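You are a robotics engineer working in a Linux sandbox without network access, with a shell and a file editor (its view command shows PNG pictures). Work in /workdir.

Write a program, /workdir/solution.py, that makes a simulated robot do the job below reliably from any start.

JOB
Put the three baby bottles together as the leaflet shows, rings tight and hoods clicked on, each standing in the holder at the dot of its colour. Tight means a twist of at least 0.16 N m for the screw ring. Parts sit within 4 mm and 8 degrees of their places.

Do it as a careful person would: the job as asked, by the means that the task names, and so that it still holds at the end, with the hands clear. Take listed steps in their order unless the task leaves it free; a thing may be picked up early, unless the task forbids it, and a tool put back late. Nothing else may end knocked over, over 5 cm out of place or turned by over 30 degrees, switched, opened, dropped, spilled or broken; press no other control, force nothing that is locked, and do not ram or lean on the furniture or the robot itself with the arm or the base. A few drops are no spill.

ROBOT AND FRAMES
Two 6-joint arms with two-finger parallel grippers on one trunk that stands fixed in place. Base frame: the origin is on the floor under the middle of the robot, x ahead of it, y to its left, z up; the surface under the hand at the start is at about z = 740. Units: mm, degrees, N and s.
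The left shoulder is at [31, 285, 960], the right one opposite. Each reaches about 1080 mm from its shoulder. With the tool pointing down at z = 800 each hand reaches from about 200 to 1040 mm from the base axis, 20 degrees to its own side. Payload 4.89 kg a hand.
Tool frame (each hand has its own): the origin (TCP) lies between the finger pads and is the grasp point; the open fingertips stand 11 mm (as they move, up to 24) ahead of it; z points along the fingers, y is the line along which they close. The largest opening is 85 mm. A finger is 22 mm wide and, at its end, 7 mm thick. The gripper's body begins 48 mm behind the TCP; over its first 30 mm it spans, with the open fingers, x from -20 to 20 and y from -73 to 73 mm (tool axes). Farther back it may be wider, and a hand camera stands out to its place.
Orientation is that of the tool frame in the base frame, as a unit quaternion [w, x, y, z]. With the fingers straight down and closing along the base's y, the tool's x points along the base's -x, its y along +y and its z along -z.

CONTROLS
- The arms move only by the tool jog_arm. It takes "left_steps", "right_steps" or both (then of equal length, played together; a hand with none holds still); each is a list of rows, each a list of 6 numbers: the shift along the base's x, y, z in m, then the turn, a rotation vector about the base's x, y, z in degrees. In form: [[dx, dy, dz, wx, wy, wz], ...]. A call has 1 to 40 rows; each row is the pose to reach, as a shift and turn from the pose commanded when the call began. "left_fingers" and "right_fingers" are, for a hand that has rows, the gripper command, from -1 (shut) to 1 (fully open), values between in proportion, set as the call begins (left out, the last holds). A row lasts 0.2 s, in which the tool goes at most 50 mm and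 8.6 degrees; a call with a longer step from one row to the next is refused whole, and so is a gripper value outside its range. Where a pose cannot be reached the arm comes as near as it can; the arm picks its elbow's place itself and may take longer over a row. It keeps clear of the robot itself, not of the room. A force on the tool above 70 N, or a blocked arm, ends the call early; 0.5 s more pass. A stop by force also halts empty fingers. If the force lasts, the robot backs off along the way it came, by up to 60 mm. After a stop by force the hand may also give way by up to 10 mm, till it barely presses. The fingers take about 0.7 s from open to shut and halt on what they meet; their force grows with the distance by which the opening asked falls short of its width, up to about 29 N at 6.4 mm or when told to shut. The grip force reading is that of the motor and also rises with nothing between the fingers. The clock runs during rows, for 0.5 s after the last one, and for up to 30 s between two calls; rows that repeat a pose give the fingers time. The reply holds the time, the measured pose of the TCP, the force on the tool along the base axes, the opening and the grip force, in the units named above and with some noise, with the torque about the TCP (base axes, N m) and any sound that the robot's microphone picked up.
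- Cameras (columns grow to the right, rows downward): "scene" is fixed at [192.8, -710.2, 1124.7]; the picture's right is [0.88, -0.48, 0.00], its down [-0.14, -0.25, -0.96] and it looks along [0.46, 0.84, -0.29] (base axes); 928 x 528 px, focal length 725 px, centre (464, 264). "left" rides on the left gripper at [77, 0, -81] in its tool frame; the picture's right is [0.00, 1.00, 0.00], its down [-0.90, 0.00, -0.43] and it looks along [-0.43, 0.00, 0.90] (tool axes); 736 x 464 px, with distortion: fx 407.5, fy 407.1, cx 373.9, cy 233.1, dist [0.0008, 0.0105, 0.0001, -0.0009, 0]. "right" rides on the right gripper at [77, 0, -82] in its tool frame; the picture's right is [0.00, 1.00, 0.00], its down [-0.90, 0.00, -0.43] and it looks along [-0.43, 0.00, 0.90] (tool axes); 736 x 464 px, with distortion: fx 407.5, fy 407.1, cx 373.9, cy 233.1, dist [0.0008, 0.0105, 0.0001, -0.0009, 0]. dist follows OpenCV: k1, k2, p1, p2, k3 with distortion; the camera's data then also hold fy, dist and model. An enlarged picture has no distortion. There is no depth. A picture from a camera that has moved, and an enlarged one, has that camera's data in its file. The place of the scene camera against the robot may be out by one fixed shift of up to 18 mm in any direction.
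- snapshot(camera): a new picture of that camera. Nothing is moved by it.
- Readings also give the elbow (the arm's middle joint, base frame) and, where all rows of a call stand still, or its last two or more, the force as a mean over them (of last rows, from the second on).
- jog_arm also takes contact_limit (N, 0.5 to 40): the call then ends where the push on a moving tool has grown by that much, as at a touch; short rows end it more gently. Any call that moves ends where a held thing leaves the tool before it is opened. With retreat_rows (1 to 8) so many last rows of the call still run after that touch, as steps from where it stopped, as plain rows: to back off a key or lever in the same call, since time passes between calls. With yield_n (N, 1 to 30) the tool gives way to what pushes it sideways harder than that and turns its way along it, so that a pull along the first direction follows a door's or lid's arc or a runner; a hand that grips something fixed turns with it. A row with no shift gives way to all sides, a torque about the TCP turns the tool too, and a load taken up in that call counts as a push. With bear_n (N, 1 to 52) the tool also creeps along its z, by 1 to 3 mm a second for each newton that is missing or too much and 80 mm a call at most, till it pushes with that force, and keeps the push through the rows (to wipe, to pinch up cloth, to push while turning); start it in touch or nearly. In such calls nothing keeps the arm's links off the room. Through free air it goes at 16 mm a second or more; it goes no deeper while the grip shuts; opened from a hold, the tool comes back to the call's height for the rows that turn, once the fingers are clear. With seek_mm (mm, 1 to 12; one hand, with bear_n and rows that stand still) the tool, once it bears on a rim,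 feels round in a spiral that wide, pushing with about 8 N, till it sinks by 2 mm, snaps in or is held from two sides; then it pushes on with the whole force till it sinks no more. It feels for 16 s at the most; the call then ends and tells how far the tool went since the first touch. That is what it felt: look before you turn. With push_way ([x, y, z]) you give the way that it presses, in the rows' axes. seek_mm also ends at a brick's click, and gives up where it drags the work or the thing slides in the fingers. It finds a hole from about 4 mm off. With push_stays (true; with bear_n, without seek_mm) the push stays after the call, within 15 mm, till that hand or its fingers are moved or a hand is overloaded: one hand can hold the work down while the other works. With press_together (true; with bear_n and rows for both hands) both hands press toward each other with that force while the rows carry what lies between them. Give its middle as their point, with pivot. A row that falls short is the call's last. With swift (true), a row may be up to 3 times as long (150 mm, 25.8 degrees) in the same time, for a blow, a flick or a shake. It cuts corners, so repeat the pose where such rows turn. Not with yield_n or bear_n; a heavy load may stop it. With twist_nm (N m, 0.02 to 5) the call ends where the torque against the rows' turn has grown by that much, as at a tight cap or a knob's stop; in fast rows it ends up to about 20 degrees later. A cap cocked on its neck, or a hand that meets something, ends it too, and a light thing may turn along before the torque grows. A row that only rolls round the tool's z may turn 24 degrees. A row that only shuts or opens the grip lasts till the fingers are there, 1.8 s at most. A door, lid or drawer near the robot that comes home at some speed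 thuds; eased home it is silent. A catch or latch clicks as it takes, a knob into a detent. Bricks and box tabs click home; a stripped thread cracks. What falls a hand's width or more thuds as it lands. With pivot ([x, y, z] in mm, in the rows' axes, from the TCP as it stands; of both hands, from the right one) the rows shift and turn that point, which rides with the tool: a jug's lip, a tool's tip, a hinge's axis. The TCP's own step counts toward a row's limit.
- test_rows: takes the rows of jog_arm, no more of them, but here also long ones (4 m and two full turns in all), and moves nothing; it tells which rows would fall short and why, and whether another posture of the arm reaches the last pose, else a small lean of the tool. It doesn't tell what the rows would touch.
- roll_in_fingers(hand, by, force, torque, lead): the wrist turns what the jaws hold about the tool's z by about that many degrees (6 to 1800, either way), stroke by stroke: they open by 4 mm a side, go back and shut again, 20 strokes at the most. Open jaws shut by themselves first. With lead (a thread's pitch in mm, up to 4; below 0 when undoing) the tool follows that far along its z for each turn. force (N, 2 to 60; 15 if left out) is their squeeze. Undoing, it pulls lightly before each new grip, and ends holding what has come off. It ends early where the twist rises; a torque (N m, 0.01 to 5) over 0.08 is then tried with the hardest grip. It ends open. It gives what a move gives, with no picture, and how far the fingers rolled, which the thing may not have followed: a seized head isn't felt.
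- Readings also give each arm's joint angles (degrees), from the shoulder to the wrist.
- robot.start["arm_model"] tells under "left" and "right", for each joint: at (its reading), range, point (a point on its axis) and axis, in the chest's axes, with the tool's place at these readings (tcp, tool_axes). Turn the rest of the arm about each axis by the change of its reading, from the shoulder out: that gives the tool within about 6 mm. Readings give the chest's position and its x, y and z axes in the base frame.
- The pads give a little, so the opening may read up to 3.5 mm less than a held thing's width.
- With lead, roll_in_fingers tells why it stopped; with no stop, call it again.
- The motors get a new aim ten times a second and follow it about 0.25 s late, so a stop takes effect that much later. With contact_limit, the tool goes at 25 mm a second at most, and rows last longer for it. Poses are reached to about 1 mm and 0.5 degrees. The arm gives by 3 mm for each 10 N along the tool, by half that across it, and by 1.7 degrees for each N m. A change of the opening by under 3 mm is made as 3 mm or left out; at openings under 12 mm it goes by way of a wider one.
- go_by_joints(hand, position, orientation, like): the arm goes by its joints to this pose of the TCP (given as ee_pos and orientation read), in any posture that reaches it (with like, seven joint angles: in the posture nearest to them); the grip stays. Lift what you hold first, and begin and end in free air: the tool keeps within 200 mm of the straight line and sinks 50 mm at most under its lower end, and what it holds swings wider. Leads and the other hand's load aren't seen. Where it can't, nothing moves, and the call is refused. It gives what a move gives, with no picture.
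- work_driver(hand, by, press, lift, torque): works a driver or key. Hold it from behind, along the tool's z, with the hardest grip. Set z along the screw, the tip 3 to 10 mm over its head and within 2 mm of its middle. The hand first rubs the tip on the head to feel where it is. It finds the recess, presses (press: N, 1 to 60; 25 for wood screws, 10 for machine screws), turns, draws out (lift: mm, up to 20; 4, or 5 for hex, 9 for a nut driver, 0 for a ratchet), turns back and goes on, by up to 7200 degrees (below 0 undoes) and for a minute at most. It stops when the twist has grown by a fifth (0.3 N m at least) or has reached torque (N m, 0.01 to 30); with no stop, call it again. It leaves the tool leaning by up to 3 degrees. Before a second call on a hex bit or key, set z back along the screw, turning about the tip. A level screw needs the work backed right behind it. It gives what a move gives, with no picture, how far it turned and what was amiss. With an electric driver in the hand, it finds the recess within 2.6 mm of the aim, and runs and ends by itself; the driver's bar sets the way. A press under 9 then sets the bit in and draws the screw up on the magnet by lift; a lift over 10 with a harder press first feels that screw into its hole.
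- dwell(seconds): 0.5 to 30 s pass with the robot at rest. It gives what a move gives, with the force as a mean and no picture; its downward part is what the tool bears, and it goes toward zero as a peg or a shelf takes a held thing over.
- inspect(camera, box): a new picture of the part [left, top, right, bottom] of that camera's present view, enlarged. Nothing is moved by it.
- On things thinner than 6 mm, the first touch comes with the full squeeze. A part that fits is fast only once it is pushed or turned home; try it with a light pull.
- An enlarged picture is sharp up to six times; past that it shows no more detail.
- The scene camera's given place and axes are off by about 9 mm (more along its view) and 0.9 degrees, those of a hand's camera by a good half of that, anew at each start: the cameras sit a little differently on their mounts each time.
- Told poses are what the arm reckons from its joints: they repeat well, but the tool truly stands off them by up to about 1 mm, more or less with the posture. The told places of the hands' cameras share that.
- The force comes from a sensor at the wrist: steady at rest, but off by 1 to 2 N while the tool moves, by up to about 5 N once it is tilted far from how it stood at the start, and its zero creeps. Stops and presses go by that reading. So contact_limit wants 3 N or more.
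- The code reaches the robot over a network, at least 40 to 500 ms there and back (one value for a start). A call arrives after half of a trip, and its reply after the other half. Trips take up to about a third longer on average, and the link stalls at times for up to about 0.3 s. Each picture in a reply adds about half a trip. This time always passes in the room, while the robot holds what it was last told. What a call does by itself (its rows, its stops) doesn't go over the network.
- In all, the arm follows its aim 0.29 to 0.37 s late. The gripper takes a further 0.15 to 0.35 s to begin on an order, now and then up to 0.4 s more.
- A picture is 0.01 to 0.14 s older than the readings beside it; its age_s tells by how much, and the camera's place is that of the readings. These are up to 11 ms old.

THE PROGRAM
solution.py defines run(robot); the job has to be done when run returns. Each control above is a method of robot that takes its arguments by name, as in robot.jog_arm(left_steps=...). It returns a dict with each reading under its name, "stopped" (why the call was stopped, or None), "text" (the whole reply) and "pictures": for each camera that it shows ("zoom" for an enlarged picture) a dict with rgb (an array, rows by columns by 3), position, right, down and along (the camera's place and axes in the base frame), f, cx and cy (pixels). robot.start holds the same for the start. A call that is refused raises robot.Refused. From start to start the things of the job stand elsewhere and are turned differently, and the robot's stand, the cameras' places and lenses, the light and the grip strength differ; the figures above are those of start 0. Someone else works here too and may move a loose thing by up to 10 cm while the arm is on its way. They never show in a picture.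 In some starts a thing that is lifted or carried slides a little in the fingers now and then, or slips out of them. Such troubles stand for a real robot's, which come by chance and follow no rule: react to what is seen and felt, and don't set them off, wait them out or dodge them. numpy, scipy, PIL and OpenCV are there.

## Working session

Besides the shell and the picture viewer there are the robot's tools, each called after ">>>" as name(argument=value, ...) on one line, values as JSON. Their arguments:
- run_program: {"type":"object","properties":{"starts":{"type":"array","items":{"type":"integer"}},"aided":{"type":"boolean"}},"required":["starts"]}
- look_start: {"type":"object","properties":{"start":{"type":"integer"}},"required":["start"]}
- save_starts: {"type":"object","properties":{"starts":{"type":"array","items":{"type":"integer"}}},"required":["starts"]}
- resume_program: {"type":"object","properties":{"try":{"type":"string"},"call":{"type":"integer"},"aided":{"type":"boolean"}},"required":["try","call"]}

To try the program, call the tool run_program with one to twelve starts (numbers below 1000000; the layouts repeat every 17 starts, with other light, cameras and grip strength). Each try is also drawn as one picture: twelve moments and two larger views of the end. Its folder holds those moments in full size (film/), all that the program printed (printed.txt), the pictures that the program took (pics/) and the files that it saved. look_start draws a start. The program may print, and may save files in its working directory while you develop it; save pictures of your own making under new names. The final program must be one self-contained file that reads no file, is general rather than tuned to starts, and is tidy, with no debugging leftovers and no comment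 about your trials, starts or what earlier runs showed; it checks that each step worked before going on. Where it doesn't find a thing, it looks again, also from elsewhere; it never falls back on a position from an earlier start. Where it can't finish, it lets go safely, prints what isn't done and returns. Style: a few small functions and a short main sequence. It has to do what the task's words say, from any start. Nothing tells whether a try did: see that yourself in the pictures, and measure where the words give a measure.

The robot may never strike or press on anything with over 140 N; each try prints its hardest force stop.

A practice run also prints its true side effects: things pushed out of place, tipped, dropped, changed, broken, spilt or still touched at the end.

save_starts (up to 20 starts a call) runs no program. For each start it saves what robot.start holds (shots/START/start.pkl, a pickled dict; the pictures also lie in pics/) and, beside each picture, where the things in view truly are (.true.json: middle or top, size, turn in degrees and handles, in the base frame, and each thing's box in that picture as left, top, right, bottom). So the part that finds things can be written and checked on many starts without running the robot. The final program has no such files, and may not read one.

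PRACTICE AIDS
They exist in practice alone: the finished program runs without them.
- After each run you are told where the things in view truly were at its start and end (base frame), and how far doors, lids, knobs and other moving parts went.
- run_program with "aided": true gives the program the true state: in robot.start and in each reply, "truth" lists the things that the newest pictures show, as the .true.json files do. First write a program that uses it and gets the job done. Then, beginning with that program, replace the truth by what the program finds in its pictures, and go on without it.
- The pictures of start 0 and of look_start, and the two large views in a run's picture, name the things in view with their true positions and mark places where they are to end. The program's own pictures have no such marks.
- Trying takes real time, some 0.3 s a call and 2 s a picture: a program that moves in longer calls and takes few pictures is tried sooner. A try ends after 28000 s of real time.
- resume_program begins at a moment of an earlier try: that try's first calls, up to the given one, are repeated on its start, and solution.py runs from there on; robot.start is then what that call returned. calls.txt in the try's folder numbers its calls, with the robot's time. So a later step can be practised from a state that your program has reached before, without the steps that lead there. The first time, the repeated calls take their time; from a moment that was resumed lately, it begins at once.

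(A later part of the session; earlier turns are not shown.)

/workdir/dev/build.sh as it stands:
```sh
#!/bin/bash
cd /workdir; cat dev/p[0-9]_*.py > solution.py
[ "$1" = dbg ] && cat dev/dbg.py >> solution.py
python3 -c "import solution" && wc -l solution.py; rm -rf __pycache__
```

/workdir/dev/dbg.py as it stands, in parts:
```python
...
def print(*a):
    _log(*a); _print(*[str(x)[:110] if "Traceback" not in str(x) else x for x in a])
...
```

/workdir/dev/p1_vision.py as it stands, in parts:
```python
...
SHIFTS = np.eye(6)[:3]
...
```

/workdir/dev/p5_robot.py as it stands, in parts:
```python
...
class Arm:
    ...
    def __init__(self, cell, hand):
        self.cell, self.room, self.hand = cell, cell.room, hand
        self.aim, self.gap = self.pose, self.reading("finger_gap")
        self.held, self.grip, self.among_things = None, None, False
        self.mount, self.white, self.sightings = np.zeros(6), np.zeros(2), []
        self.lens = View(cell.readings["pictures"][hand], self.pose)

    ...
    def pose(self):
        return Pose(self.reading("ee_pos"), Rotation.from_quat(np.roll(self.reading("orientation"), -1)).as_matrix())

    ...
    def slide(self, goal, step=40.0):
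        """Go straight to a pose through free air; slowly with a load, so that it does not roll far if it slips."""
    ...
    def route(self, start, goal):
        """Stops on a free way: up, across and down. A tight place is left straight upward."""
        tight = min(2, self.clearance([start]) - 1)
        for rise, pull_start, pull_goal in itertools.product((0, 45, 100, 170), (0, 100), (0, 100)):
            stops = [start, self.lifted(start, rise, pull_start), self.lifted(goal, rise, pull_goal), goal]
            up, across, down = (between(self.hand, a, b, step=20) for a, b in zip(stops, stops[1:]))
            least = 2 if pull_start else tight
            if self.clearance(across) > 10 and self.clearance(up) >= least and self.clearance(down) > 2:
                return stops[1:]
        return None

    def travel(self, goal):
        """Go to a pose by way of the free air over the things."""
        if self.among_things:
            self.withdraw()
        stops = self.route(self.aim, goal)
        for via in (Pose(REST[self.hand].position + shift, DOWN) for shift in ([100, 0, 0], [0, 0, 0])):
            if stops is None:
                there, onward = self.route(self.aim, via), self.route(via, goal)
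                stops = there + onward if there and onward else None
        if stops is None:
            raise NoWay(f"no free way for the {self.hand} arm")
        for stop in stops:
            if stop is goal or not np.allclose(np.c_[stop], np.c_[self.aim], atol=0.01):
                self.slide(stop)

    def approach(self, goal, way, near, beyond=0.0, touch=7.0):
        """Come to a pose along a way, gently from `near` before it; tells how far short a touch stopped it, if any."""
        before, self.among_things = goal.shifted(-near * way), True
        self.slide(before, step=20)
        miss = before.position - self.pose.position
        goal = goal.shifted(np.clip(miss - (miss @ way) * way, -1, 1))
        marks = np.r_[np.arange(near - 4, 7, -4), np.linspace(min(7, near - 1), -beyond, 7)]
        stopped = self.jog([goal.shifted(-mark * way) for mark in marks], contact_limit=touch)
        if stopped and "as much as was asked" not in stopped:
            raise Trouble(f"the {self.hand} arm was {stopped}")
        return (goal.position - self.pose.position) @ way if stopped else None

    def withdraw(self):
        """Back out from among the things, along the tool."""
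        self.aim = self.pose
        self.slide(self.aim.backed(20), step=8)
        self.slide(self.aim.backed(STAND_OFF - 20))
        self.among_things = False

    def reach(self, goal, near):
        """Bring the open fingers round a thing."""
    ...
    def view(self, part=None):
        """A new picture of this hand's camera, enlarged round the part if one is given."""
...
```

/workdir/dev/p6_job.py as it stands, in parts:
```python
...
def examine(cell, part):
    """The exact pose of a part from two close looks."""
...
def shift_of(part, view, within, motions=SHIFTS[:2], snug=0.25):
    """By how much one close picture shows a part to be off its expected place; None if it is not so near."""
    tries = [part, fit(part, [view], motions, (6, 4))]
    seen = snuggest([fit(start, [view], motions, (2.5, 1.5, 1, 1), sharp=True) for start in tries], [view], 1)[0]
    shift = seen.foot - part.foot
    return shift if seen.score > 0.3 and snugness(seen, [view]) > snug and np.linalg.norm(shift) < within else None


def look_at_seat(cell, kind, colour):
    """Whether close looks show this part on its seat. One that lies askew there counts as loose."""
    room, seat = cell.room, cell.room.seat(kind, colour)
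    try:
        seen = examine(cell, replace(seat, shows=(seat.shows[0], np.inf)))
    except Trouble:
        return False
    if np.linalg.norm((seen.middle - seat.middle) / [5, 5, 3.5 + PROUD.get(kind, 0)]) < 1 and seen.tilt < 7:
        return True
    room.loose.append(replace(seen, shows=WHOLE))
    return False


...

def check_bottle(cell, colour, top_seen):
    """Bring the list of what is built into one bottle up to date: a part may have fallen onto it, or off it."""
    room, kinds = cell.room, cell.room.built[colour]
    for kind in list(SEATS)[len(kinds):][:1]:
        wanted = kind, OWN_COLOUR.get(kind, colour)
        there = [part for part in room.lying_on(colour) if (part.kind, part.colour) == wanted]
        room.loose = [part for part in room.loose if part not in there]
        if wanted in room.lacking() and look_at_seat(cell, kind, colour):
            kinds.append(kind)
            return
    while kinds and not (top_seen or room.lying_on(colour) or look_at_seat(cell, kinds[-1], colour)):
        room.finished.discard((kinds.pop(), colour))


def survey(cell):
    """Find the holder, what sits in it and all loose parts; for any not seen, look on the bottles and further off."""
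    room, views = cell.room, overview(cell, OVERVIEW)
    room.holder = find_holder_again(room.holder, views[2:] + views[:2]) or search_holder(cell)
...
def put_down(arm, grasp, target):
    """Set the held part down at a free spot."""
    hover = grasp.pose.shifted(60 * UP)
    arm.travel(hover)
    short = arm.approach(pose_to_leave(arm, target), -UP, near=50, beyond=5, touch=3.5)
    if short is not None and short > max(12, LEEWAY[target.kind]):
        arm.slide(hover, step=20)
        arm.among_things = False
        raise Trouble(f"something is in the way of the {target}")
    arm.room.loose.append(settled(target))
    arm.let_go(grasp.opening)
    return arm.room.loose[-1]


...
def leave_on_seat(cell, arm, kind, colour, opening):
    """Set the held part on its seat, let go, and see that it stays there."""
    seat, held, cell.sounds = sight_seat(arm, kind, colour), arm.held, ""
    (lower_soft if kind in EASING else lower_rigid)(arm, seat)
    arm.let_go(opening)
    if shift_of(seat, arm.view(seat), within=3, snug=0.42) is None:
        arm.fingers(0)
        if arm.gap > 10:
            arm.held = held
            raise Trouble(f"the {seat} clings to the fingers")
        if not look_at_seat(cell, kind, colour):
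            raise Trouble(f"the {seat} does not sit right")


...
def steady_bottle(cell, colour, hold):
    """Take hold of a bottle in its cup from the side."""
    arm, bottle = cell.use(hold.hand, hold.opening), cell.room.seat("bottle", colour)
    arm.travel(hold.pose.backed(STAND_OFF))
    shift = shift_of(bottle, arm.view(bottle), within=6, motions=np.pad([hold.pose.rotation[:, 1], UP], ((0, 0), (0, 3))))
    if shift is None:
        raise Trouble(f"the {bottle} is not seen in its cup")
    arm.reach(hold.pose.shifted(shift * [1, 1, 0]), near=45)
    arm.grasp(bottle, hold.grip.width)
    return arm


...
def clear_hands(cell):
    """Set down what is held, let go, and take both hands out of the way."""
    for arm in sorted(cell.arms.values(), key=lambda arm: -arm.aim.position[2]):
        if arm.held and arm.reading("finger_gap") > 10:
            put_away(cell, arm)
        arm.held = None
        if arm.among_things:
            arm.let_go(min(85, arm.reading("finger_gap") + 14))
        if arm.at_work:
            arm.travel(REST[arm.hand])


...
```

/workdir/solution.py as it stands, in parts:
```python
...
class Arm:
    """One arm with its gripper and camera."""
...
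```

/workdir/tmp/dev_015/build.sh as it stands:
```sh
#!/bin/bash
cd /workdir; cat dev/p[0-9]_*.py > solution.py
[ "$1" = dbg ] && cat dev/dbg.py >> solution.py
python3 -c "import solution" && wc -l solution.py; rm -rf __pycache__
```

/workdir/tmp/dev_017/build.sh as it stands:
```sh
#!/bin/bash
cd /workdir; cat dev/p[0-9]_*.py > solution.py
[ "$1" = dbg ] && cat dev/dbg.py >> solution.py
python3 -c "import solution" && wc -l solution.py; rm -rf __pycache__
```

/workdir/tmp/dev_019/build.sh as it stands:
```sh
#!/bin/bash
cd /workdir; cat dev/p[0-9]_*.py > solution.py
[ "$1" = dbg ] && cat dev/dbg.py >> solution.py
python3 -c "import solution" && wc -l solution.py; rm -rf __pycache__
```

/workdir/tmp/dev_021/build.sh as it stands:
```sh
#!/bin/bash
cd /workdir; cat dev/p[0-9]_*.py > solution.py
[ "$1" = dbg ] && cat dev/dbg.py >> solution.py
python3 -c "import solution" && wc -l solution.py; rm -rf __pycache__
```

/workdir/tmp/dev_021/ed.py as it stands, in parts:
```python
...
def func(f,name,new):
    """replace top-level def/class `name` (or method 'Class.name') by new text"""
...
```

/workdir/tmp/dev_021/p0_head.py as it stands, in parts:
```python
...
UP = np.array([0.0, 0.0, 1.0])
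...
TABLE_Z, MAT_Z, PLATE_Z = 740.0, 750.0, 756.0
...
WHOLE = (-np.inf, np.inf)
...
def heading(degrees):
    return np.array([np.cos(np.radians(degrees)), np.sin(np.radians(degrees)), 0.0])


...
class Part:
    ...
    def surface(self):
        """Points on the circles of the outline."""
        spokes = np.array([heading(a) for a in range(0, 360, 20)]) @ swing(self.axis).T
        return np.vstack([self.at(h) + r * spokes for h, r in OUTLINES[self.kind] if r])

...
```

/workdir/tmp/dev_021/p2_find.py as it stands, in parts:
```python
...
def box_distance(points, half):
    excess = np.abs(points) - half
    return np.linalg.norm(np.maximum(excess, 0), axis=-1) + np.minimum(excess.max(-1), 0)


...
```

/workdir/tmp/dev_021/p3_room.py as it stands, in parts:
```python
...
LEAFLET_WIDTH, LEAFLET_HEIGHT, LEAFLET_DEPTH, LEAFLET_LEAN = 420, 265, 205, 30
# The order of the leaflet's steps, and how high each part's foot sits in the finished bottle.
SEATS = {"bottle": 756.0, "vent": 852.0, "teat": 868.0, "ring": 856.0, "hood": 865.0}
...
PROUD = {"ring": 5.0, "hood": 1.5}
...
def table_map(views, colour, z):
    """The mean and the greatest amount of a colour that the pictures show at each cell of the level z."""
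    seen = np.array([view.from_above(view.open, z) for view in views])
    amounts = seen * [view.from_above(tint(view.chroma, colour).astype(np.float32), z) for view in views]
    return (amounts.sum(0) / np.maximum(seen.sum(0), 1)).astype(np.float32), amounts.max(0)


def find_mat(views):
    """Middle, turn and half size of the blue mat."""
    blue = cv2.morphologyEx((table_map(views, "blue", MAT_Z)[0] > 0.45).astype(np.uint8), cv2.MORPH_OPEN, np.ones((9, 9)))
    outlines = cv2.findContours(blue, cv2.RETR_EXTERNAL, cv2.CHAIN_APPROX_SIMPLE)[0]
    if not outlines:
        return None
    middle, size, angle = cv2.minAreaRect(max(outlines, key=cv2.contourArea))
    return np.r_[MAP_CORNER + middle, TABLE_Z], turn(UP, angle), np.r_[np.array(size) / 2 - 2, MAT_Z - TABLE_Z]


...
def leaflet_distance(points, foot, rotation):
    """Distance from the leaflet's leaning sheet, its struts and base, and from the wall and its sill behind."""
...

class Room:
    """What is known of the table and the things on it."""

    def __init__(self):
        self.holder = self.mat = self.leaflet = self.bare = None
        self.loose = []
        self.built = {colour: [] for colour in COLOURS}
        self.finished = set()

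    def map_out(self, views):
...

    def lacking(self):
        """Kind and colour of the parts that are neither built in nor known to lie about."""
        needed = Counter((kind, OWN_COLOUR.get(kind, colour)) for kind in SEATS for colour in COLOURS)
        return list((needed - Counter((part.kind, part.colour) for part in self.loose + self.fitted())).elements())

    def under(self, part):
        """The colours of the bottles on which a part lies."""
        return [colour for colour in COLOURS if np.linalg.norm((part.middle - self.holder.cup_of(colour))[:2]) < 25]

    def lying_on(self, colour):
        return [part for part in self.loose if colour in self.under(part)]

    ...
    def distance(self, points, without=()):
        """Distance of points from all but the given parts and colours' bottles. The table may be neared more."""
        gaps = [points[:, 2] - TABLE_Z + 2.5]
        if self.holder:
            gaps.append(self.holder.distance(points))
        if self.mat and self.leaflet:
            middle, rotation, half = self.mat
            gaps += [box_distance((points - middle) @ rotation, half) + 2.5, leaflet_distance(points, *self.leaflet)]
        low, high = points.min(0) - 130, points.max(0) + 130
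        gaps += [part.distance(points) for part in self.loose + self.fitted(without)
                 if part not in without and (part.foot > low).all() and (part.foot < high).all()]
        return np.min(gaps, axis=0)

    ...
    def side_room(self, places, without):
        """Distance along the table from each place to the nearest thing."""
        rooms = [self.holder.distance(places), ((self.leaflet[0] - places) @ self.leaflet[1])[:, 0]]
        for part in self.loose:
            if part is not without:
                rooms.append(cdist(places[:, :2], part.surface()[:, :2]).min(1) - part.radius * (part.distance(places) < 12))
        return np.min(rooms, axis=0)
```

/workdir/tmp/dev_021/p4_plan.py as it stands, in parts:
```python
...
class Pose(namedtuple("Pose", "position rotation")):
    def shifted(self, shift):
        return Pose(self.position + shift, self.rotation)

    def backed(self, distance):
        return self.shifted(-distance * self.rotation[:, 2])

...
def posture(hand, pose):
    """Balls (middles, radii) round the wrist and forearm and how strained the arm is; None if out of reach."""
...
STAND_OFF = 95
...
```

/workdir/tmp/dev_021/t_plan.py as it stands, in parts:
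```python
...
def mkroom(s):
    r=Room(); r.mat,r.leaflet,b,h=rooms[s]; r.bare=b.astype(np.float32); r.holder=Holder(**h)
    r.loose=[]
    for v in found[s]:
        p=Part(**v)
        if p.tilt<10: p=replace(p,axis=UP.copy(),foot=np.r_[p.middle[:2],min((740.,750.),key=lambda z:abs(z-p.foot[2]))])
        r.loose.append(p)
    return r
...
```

```bash
cd /workdir; cp -r dev tmp/dev_023; cat > tmp/e.py <<'E'
import sys; sys.path.insert(0,'dev'); from ed import *
sub('p3_room.py','''class Room:
''','''def neighbours_distance(points, middle, rotation, half):
    """Distance from the banks that stand for the other work on the table, beyond both ends of the mat."""
    beyond, height = abs((points - middle) @ rotation[:, half.argmax()]) - half.max(), points[:, 2] - TABLE_Z
    return np.maximum(np.c_[height, ELBOW_ROOM - beyond] @ heading(BANK_SLOPE)[:2], height - LEAFLET_HEIGHT)


class Room:
''')
sub('p3_room.py','''# The order of the leaflet's steps''','''ELBOW_ROOM, BANK_SLOPE = 190, 70
# The order of the leaflet's steps''')
sub('p3_room.py','''            gaps += [box_distance((points - middle) @ rotation, half) + 2.5, leaflet_distance(points, *self.leaflet)]
''','''            gaps += [box_distance((points - middle) @ rotation, half) + 2.5, leaflet_distance(points, *self.leaflet),
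                     neighbours_distance(points, *self.mat)]
''')
sub('p3_room.py','''    blue = cv2.morphologyEx((table_map(views, "blue", MAT_Z)[0] > 0.45).astype(np.uint8), cv2.MORPH_OPEN, np.ones((9, 9)))
''','''    blue = (table_map(views, "blue", MAT_Z)[0] > 0.45).astype(np.uint8)
    blue = cv2.morphologyEx(blue, cv2.MORPH_OPEN, np.ones((9, 9)))
''')
sub('p3_room.py','''                rooms.append(cdist(places[:, :2], part.surface()[:, :2]).min(1) - part.radius * (part.distance(places) < 12))
''','''                covered = part.distance(places) < 12
                rooms.append(cdist(places[:, :2], part.surface()[:, :2]).min(1) - part.radius * covered)
''')
# withdraw
sub('p5_robot.py','self.held, self.grip, self.among_things = None, None, False','self.held = self.grip = self.way_out = None')
sub('p5_robot.py','''        if self.among_things:
            self.withdraw()''','''        if self.way_out:
            self.withdraw()''')
sub('p5_robot.py','before, self.among_things = goal.shifted(-near * way), True','before, self.way_out = goal.shifted(-near * way), goal.backed(STAND_OFF)')
func('p5_robot.py','Arm.withdraw','''
    def withdraw(self):
        """Back out from among the things, along the tool."""
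        self.aim, way_out, self.way_out = self.pose, self.way_out, None
        depth = (self.aim.position - way_out.position) @ self.aim.rotation[:, 2]
        self.slide(self.aim.backed(20), step=8)
        self.slide(self.aim.backed(np.clip(depth, 20, STAND_OFF) - 20))
''')
sub('p5_robot.py','''            least = 2 if pull_start else tight
''','''            up, least = [pose for pose in up if posture(self.hand, pose)] or up, 2 if pull_start else tight
''')
sub('p6_job.py','''        arm.among_things = False
''','''        arm.way_out = None
''')
sub('p6_job.py','if arm.among_things:','if arm.way_out:')
# bottle check
func('p6_job.py','look_at_seat','''
def look_at_seat(cell, seat):
    """Whether close looks show this part on its seat. One that lies askew there counts as loose."""
    try:
        seen = examine(cell, replace(seat, shows=(seat.shows[0], np.inf)))
    except Trouble:
        return False
    offset = seen.middle - seat.middle
    if np.linalg.norm(offset / [5, 5, 3.5 + PROUD.get(seat.kind, 0)]) < 1 and seen.tilt < 7:
        return True
    if offset[2] > -8:
        cell.room.loose.append(replace(seen, shows=WHOLE))
    return False
''')
func('p6_job.py','check_bottle','''
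def check_bottle(cell, colour, top_seen):
    """Bring the list of what is built into one bottle up to date: a part may have fallen onto it, or off it."""
    room, kinds = cell.room, cell.room.built[colour]
    for seat in [room.seat(kind, colour) for kind in list(SEATS)[len(kinds):][:1]]:
        room.loose = [part for part in room.loose if part.kind != seat.kind or colour not in room.under(part)]
        for part in [replace(seat, colour=own) for kind, own in sorted(set(room.lacking())) if kind == seat.kind]:
            if look_at_seat(cell, part):
                if part.colour == seat.colour:
                    kinds.append(seat.kind)
                else:
                    room.loose.append(part)
                return
    while kinds and not (top_seen or room.fast(colour) or room.lying_on(colour)
                         or look_at_seat(cell, room.seat(kinds[-1], colour))):
        room.finished.discard((kinds.pop(), colour))
''')
sub('p3_room.py','''    def lacking(self):''','''    def fast(self, colour):
        """Whether the top part of this bottle is screwed or clicked on."""
        return self.built[colour][-1] in PROUD and (self.built[colour][-1], colour) in self.finished

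    def lacking(self):''')
sub('p6_job.py','if not look_at_seat(cell, kind, colour):','if not look_at_seat(cell, cell.room.seat(kind, colour)):')
sub('p6_job.py','''    shift = shift_of(bottle, arm.view(bottle), within=6, motions=np.pad([hold.pose.rotation[:, 1], UP], ((0, 0), (0, 3))))
''','''    across_and_up = np.array([hold.pose.rotation[:, 1], UP]) @ SHIFTS
    shift = shift_of(bottle, arm.view(bottle), within=6, motions=across_and_up)
''')
E
python3 tmp/e.py; grep -n "among_things\|withdraw()" dev/*.py; awk 'length>120{print FILENAME": "FNR": "length}' dev/p*.py
cat > tmp/t_nb.py <<'E'
exec(open('/workdir/dev/t_plan.py').read().split("if __name__")[0])
room=mkroom(0); room.loose=[]
print(neighbours_distance(np.array([[737,710,816],[731,745,905],[735,725,880],[515,670,775],[600,665,775],[900,820,1000],[900,600,750]]),*room.mat))
E
python3 tmp/t_nb.py; (python3 dev/t_plan.py 0 5 6 13 19 > tmp/p_a.txt &  python3 dev/t_plan.py 20 24 26 28 29 > tmp/p_b.txt; wait); grep -h "==\|move\|NO\|screw 0/0" tmp/p_a.txt tmp/p_b.txt | cut -c1-200
```

```text
dev/p5_robot.py:94:            self.withdraw()
dev/p5_robot.py:138:        self.withdraw()
dev/p6_job.py:192:    arm.withdraw()
dev/p6_job.py:391:    arm.withdraw()
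dev/p6_job.py:411:        arm.withdraw()
[-52.   -54.45 -44.21 -28.44 -23.74  -5.    28.79]
== start 0 holder [591.35  89.45 756.  ] 0 ('pink', 'yellow', 'teal')
yellow bottle [846. 424. 767.] t90  | move l lean-90 h38 op70 m12 tilt0 -> [553. 504. 766.] t90 m11 | move l lean-65 h108 op50 m-4 tilt38 -> [552. 303. 750.] t0 m0 | fit l lean0 h74 op66 m12 tilt0 -> 
vent          [473. 365. 744.] t16  | move l lean-20 h15 op52 m10 tilt6 -> [532. 283. 750.] t0 m9 | fit l lean0 h15 op52 m12 tilt0 -> m11 0.9s
vent          [755. 448. 746.] t24  | move l lean0 h15 op52 m5 tilt24 -> [572. 303. 750.] t0 m12 | fit l lean0 h15 op52 m12 tilt0 -> m11 0.9s
teat          [ 711. -266.  747.] t26  | move r lean-20 h9.5 op43 m6 tilt8 -> [752. -37. 750.] t0 m4 | fit r lean0 h8 op43 m9 tilt0 -> m11 1.6s
== start 5 holder [641.42 138.82 756.  ] 0 ('pink', 'yellow', 'teal')
yellow bottle [891. 375. 767.] t91  | move l lean-100 h108 op41 m-15 tilt46 -> [727. 554. 766.] t90 m10 | move l lean65 h38 op70 m-5 tilt29 -> [805. 113. 750.] t0 m-12 | fit l lean0 h74 op66 m12 tilt0
vent          [562. 240. 752.] t15  | move l lean0 h15 op52 m7 tilt15 -> [805. 133. 750.] t0 m11 | fit l lean0 h15 op52 m11 tilt0 -> m12 1.2s
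vent          [565. 329. 750.] t20  | move l lean20 h15 op52 m10 tilt0 -> [805. 133. 750.] t0 m7 | fit l lean0 h15 op52 m11 tilt0 -> m11 1.2s
vent          [527. 458. 742.] t14  | move l lean0 h15 op52 m2 tilt14 -> [565. 313. 750.] t0 m12 | fit l lean0 h15 op52 m12 tilt0 -> m11 1.0s
teat          [ 567. -211.  750.] t32  | move l lean-20 h9.5 op43 m6 tilt18 -> [564. -27. 750.] t0 m4 | fit r lean0 h8 op43 m9 tilt0 -> m11 1.9s
yellow ring   [ 659. -214.  750.] t25  | move r lean-20 h8 op68 m7 tilt12 -> [804.  13. 750.] t0 m4 | fit l lean0 h6 op68 m8 tilt0 -> m11 | screw 6/6 best r m-4 1.4s
== start 6 holder [590.16  90.21 756.  ] -0 ('pink', 'yellow', 'teal')
vent          [713. 387. 753.] t11  | move l lean0 h15 op52 m9 tilt11 -> [531. 303. 750.] t0 m12 | fit l lean0 h15 op52 m12 tilt0 -> m12 1.1s
vent          [542. 114. 750.] t24  | move l lean20 h15 op52 m9 tilt7 -> [752.  24. 750.] t0 m7 | fit l lean0 h15 op52 m12 tilt0 -> m11 1.3s
vent          [618. 450. 753.] t78  | move l lean-50 h15 op52 m1 tilt28 -> [531. 303. 750.] t0 m-1 | fit l lean0 h15 op52 m12 tilt0 -> m11 0.9s
teat          [488. -81. 750.] t32  | move l lean0 h8 op43 m5 tilt32 -> [752.  24. 750.] t0 m9 | fit l lean0 h8 op43 m9 tilt0 -> m11 2.0s
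teat          [ 812. -217.  746.] t21  | move r lean-20 h9.5 op43 m11 tilt1 -> [752. -16. 750.] t0 m4 | fit r lean0 h8 op43 m9 tilt0 -> m11 1.3s
== start 13 holder [691.85 131.88 756.  ] -0 ('pink', 'yellow', 'teal')
yellow bottle [911. 518. 761.] t87  | move l lean-90 h38 op70 m7 tilt3 -> [638. 547. 766.] t90 m11 | move l lean65 h38 op70 m-5 tilt29 -> [636. 346. 750.] t0 m-5 | fit l lean0 h74 op66 m12 tilt0 -> m7
teat          [ 594. -131.  750.] t19  | move l lean0 h8 op43 m7 tilt19 -> [613. -34. 750.] t0 m9 | fit r lean0 h8 op43 m9 tilt0 -> m11 1.8s
== start 19 holder [591.89 141.29 756.  ] 0 ('pink', 'yellow', 'teal')
vent          [519. 279. 751.] t11  | move l lean0 h15 op52 m8 tilt11 -> [531. 334. 750.] t0 m12 | fit l lean0 h15 op52 m12 tilt0 -> m11 0.8s
vent          [474. 437. 744.] t15  | move l lean-20 h15 op52 m9 tilt7 -> [531. 334. 750.] t0 m8 | fit l lean0 h15 op52 m12 tilt0 -> m11 0.7s
teat          [ 554. -218.  754.] t13  | move l lean0 h8 op43 m9 tilt13 -> [593. -66. 750.] t0 m9 | fit r lean0 h8 op43 m9 tilt0 -> m11 1.6s
== start 20 holder [736.66  74.94 756.  ] -257 ('pink', 'yellow', 'teal')
yellow bottle [899. 461. 767.] t91  | move l lean-115 h108 op50 m6 tilt28 -> [720. 537. 766.] t90 m7 | move l lean65 h38 op70 m-5 tilt29 -> [624. 215. 750.] t0 m-5 | fit l lean0 h74 op66 m12 tilt0 -> 
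pink bottle   [ 835. -172.  750.] t 0  | move r lean0 h74 op66 m12 tilt0 -> [806.  -3. 750.] t0 m10 | fit l lean0 h74 op66 m10 tilt0 -> m3 1.5s
vent          [781. 440. 751.] t18  | move l lean20 h15 op52 m11 tilt2 -> [624. 215. 750.] t0 m8 | fit l lean0 h15 op52 m12 tilt0 -> m7 0.9s
== start 24 holder [639.54 140.62 756.  ] -1 ('pink', 'yellow', 'teal')
pink bottle   [ 901. -135.  767.] t91  | move r lean-100 h38 op70 m4 tilt17 -> [ 696. -329.  766.] t90 m5 | move r lean-65 h72 op66 m1 tilt29 -> [799. -10. 750.] t0 m-2 | fit r lean0 h74 op66 m11 tilt
vent          [590. 398. 749.] t14  | move l lean20 h15 op52 m10 tilt6 -> [567. 316. 750.] t0 m9 | fit l lean0 h15 op52 m12 tilt0 -> m11 1.0s
teat          [586.  -2. 751.] t18  | move r lean20 h9.5 op43 m10 tilt2 -> [801.  70. 750.] t0 m-0 | fit l lean0 h8 op43 m9 tilt0 -> m12 1.8s
teat          [537. -85. 750.] t19  | move l lean0 h8 op43 m6 tilt19 -> [558. -24. 750.] t0 m9 | fit r lean0 h8 op43 m9 tilt0 -> m11 2.1s
== start 26 holder [588.9  148.23 756.  ] -1 ('pink', 'yellow', 'teal')
vent          [475. 444. 742.] t14  | move l lean-20 h15 op52 m8 tilt10 -> [535. 363. 750.] t0 m8 | fit l lean0 h15 op52 m12 tilt0 -> m12 0.9s
vent          [478. 297. 760.] t89  | move r lean-35 h15 op52 m-2 tilt54 -> [515. 323. 750.] t0 m4 | fit l lean0 h15 op52 m12 tilt0 -> m11 0.9s
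teat          [ 605. -116.  748.] t17  | move l lean20 h9.5 op43 m7 tilt3 -> [752.  60. 750.] t0 m2 | fit l lean0 h8 op43 m9 tilt0 -> m12 1.9s
teat          [ 727. -209.  747.] t26  | move r lean-20 h9.5 op43 m6 tilt8 -> [751.  21. 750.] t0 m4 | fit l lean0 h8 op43 m9 tilt0 -> m11 1.7s
yellow ring   [ 613. -198.  750.] t16  | move r lean0 h6 op68 m7 tilt16 -> [752.  41. 750.] t0 m9 | fit l lean0 h6 op68 m8 tilt0 -> m12 | screw 6/6 best r m-4 2.0s
== start 28 holder [711.04 105.36 756.  ] -84 ('pink', 'yellow', 'teal')
teat          [545.  60. 750.] t28  | move l lean0 h8 op43 m3 tilt28 -> [642. 194. 750.] t0 m9 | fit l lean0 h8 op43 m9 tilt0 -> m9 2.2s
teat          [ 856. -185.  747.] t26  | move r lean-20 h9.5 op43 m8 tilt9 -> [782. -46. 750.] t0 m4 | fit r lean0 h8 op43 m9 tilt0 -> m7 1.5s
yellow ring   [ 659. -214.  749.] t23  | move r lean-20 h8 op68 m7 tilt11 -> [782. -66. 750.] t0 m5 | fit r lean0 h6 op68 m9 tilt0 -> m8 | screw 9/11 best l m-13 1.4s
== start 29 holder [639.28 136.66 756.  ] 1 ('pink', 'yellow', 'teal')
teal bottle   [828. -30. 750.] t 0  | move l lean-20 h72 op66 m8 tilt20 -> [801.  75. 750.] t0 m9 | fit l lean0 h74 op66 m12 tilt0 -> m12 1.9s
pink bottle   [ 832. -238.  769.] t91  | move r lean-90 h38 op70 m8 tilt1 -> [ 536. -331.  766.] t90 m8 | move r lean-65 h108 op50 m7 tilt29 -> [ 786. -106.  750.] t0 m1 | fit r lean0 h74 op66 m12 til
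vent          [533. 486. 747.] t35  | move l lean-20 h15 op52 m6 tilt17 -> [575. 329. 750.] t0 m8 | fit l lean0 h15 op52 m12 tilt0 -> m11 0.9s
teat          [ 562. -148.  750.] t17  | move l lean0 h8 op43 m3 tilt17 -> [802.  55. 750.] t0 m9 | fit l lean0 h8 op43 m9 tilt0 -> m11 1.6s
teat          [567. -23. 751.] t35  | move l lean20 h9.5 op43 m4 tilt15 -> [584. -51. 750.] t0 m4 | fit r lean0 h8 op43 m9 tilt0 -> m11 1.4s
yellow ring   [ 689. -212.  750.] t27  | move r lean-20 h8 op68 m7 tilt7 -> [803.  -5. 750.] t0 m4 | fit r lean0 h6 op68 m8 tilt0 -> m10 | screw 6/6 best r m-4 1.2s
```

```bash
cd /workdir
bash dev/build.sh dbg; python3 -m pyflakes solution.py 2>/dev/null | head; python3 -c "import ast;ast.parse(open('/workdir/solution.py').read())"
```

```text
1770 solution.py
```

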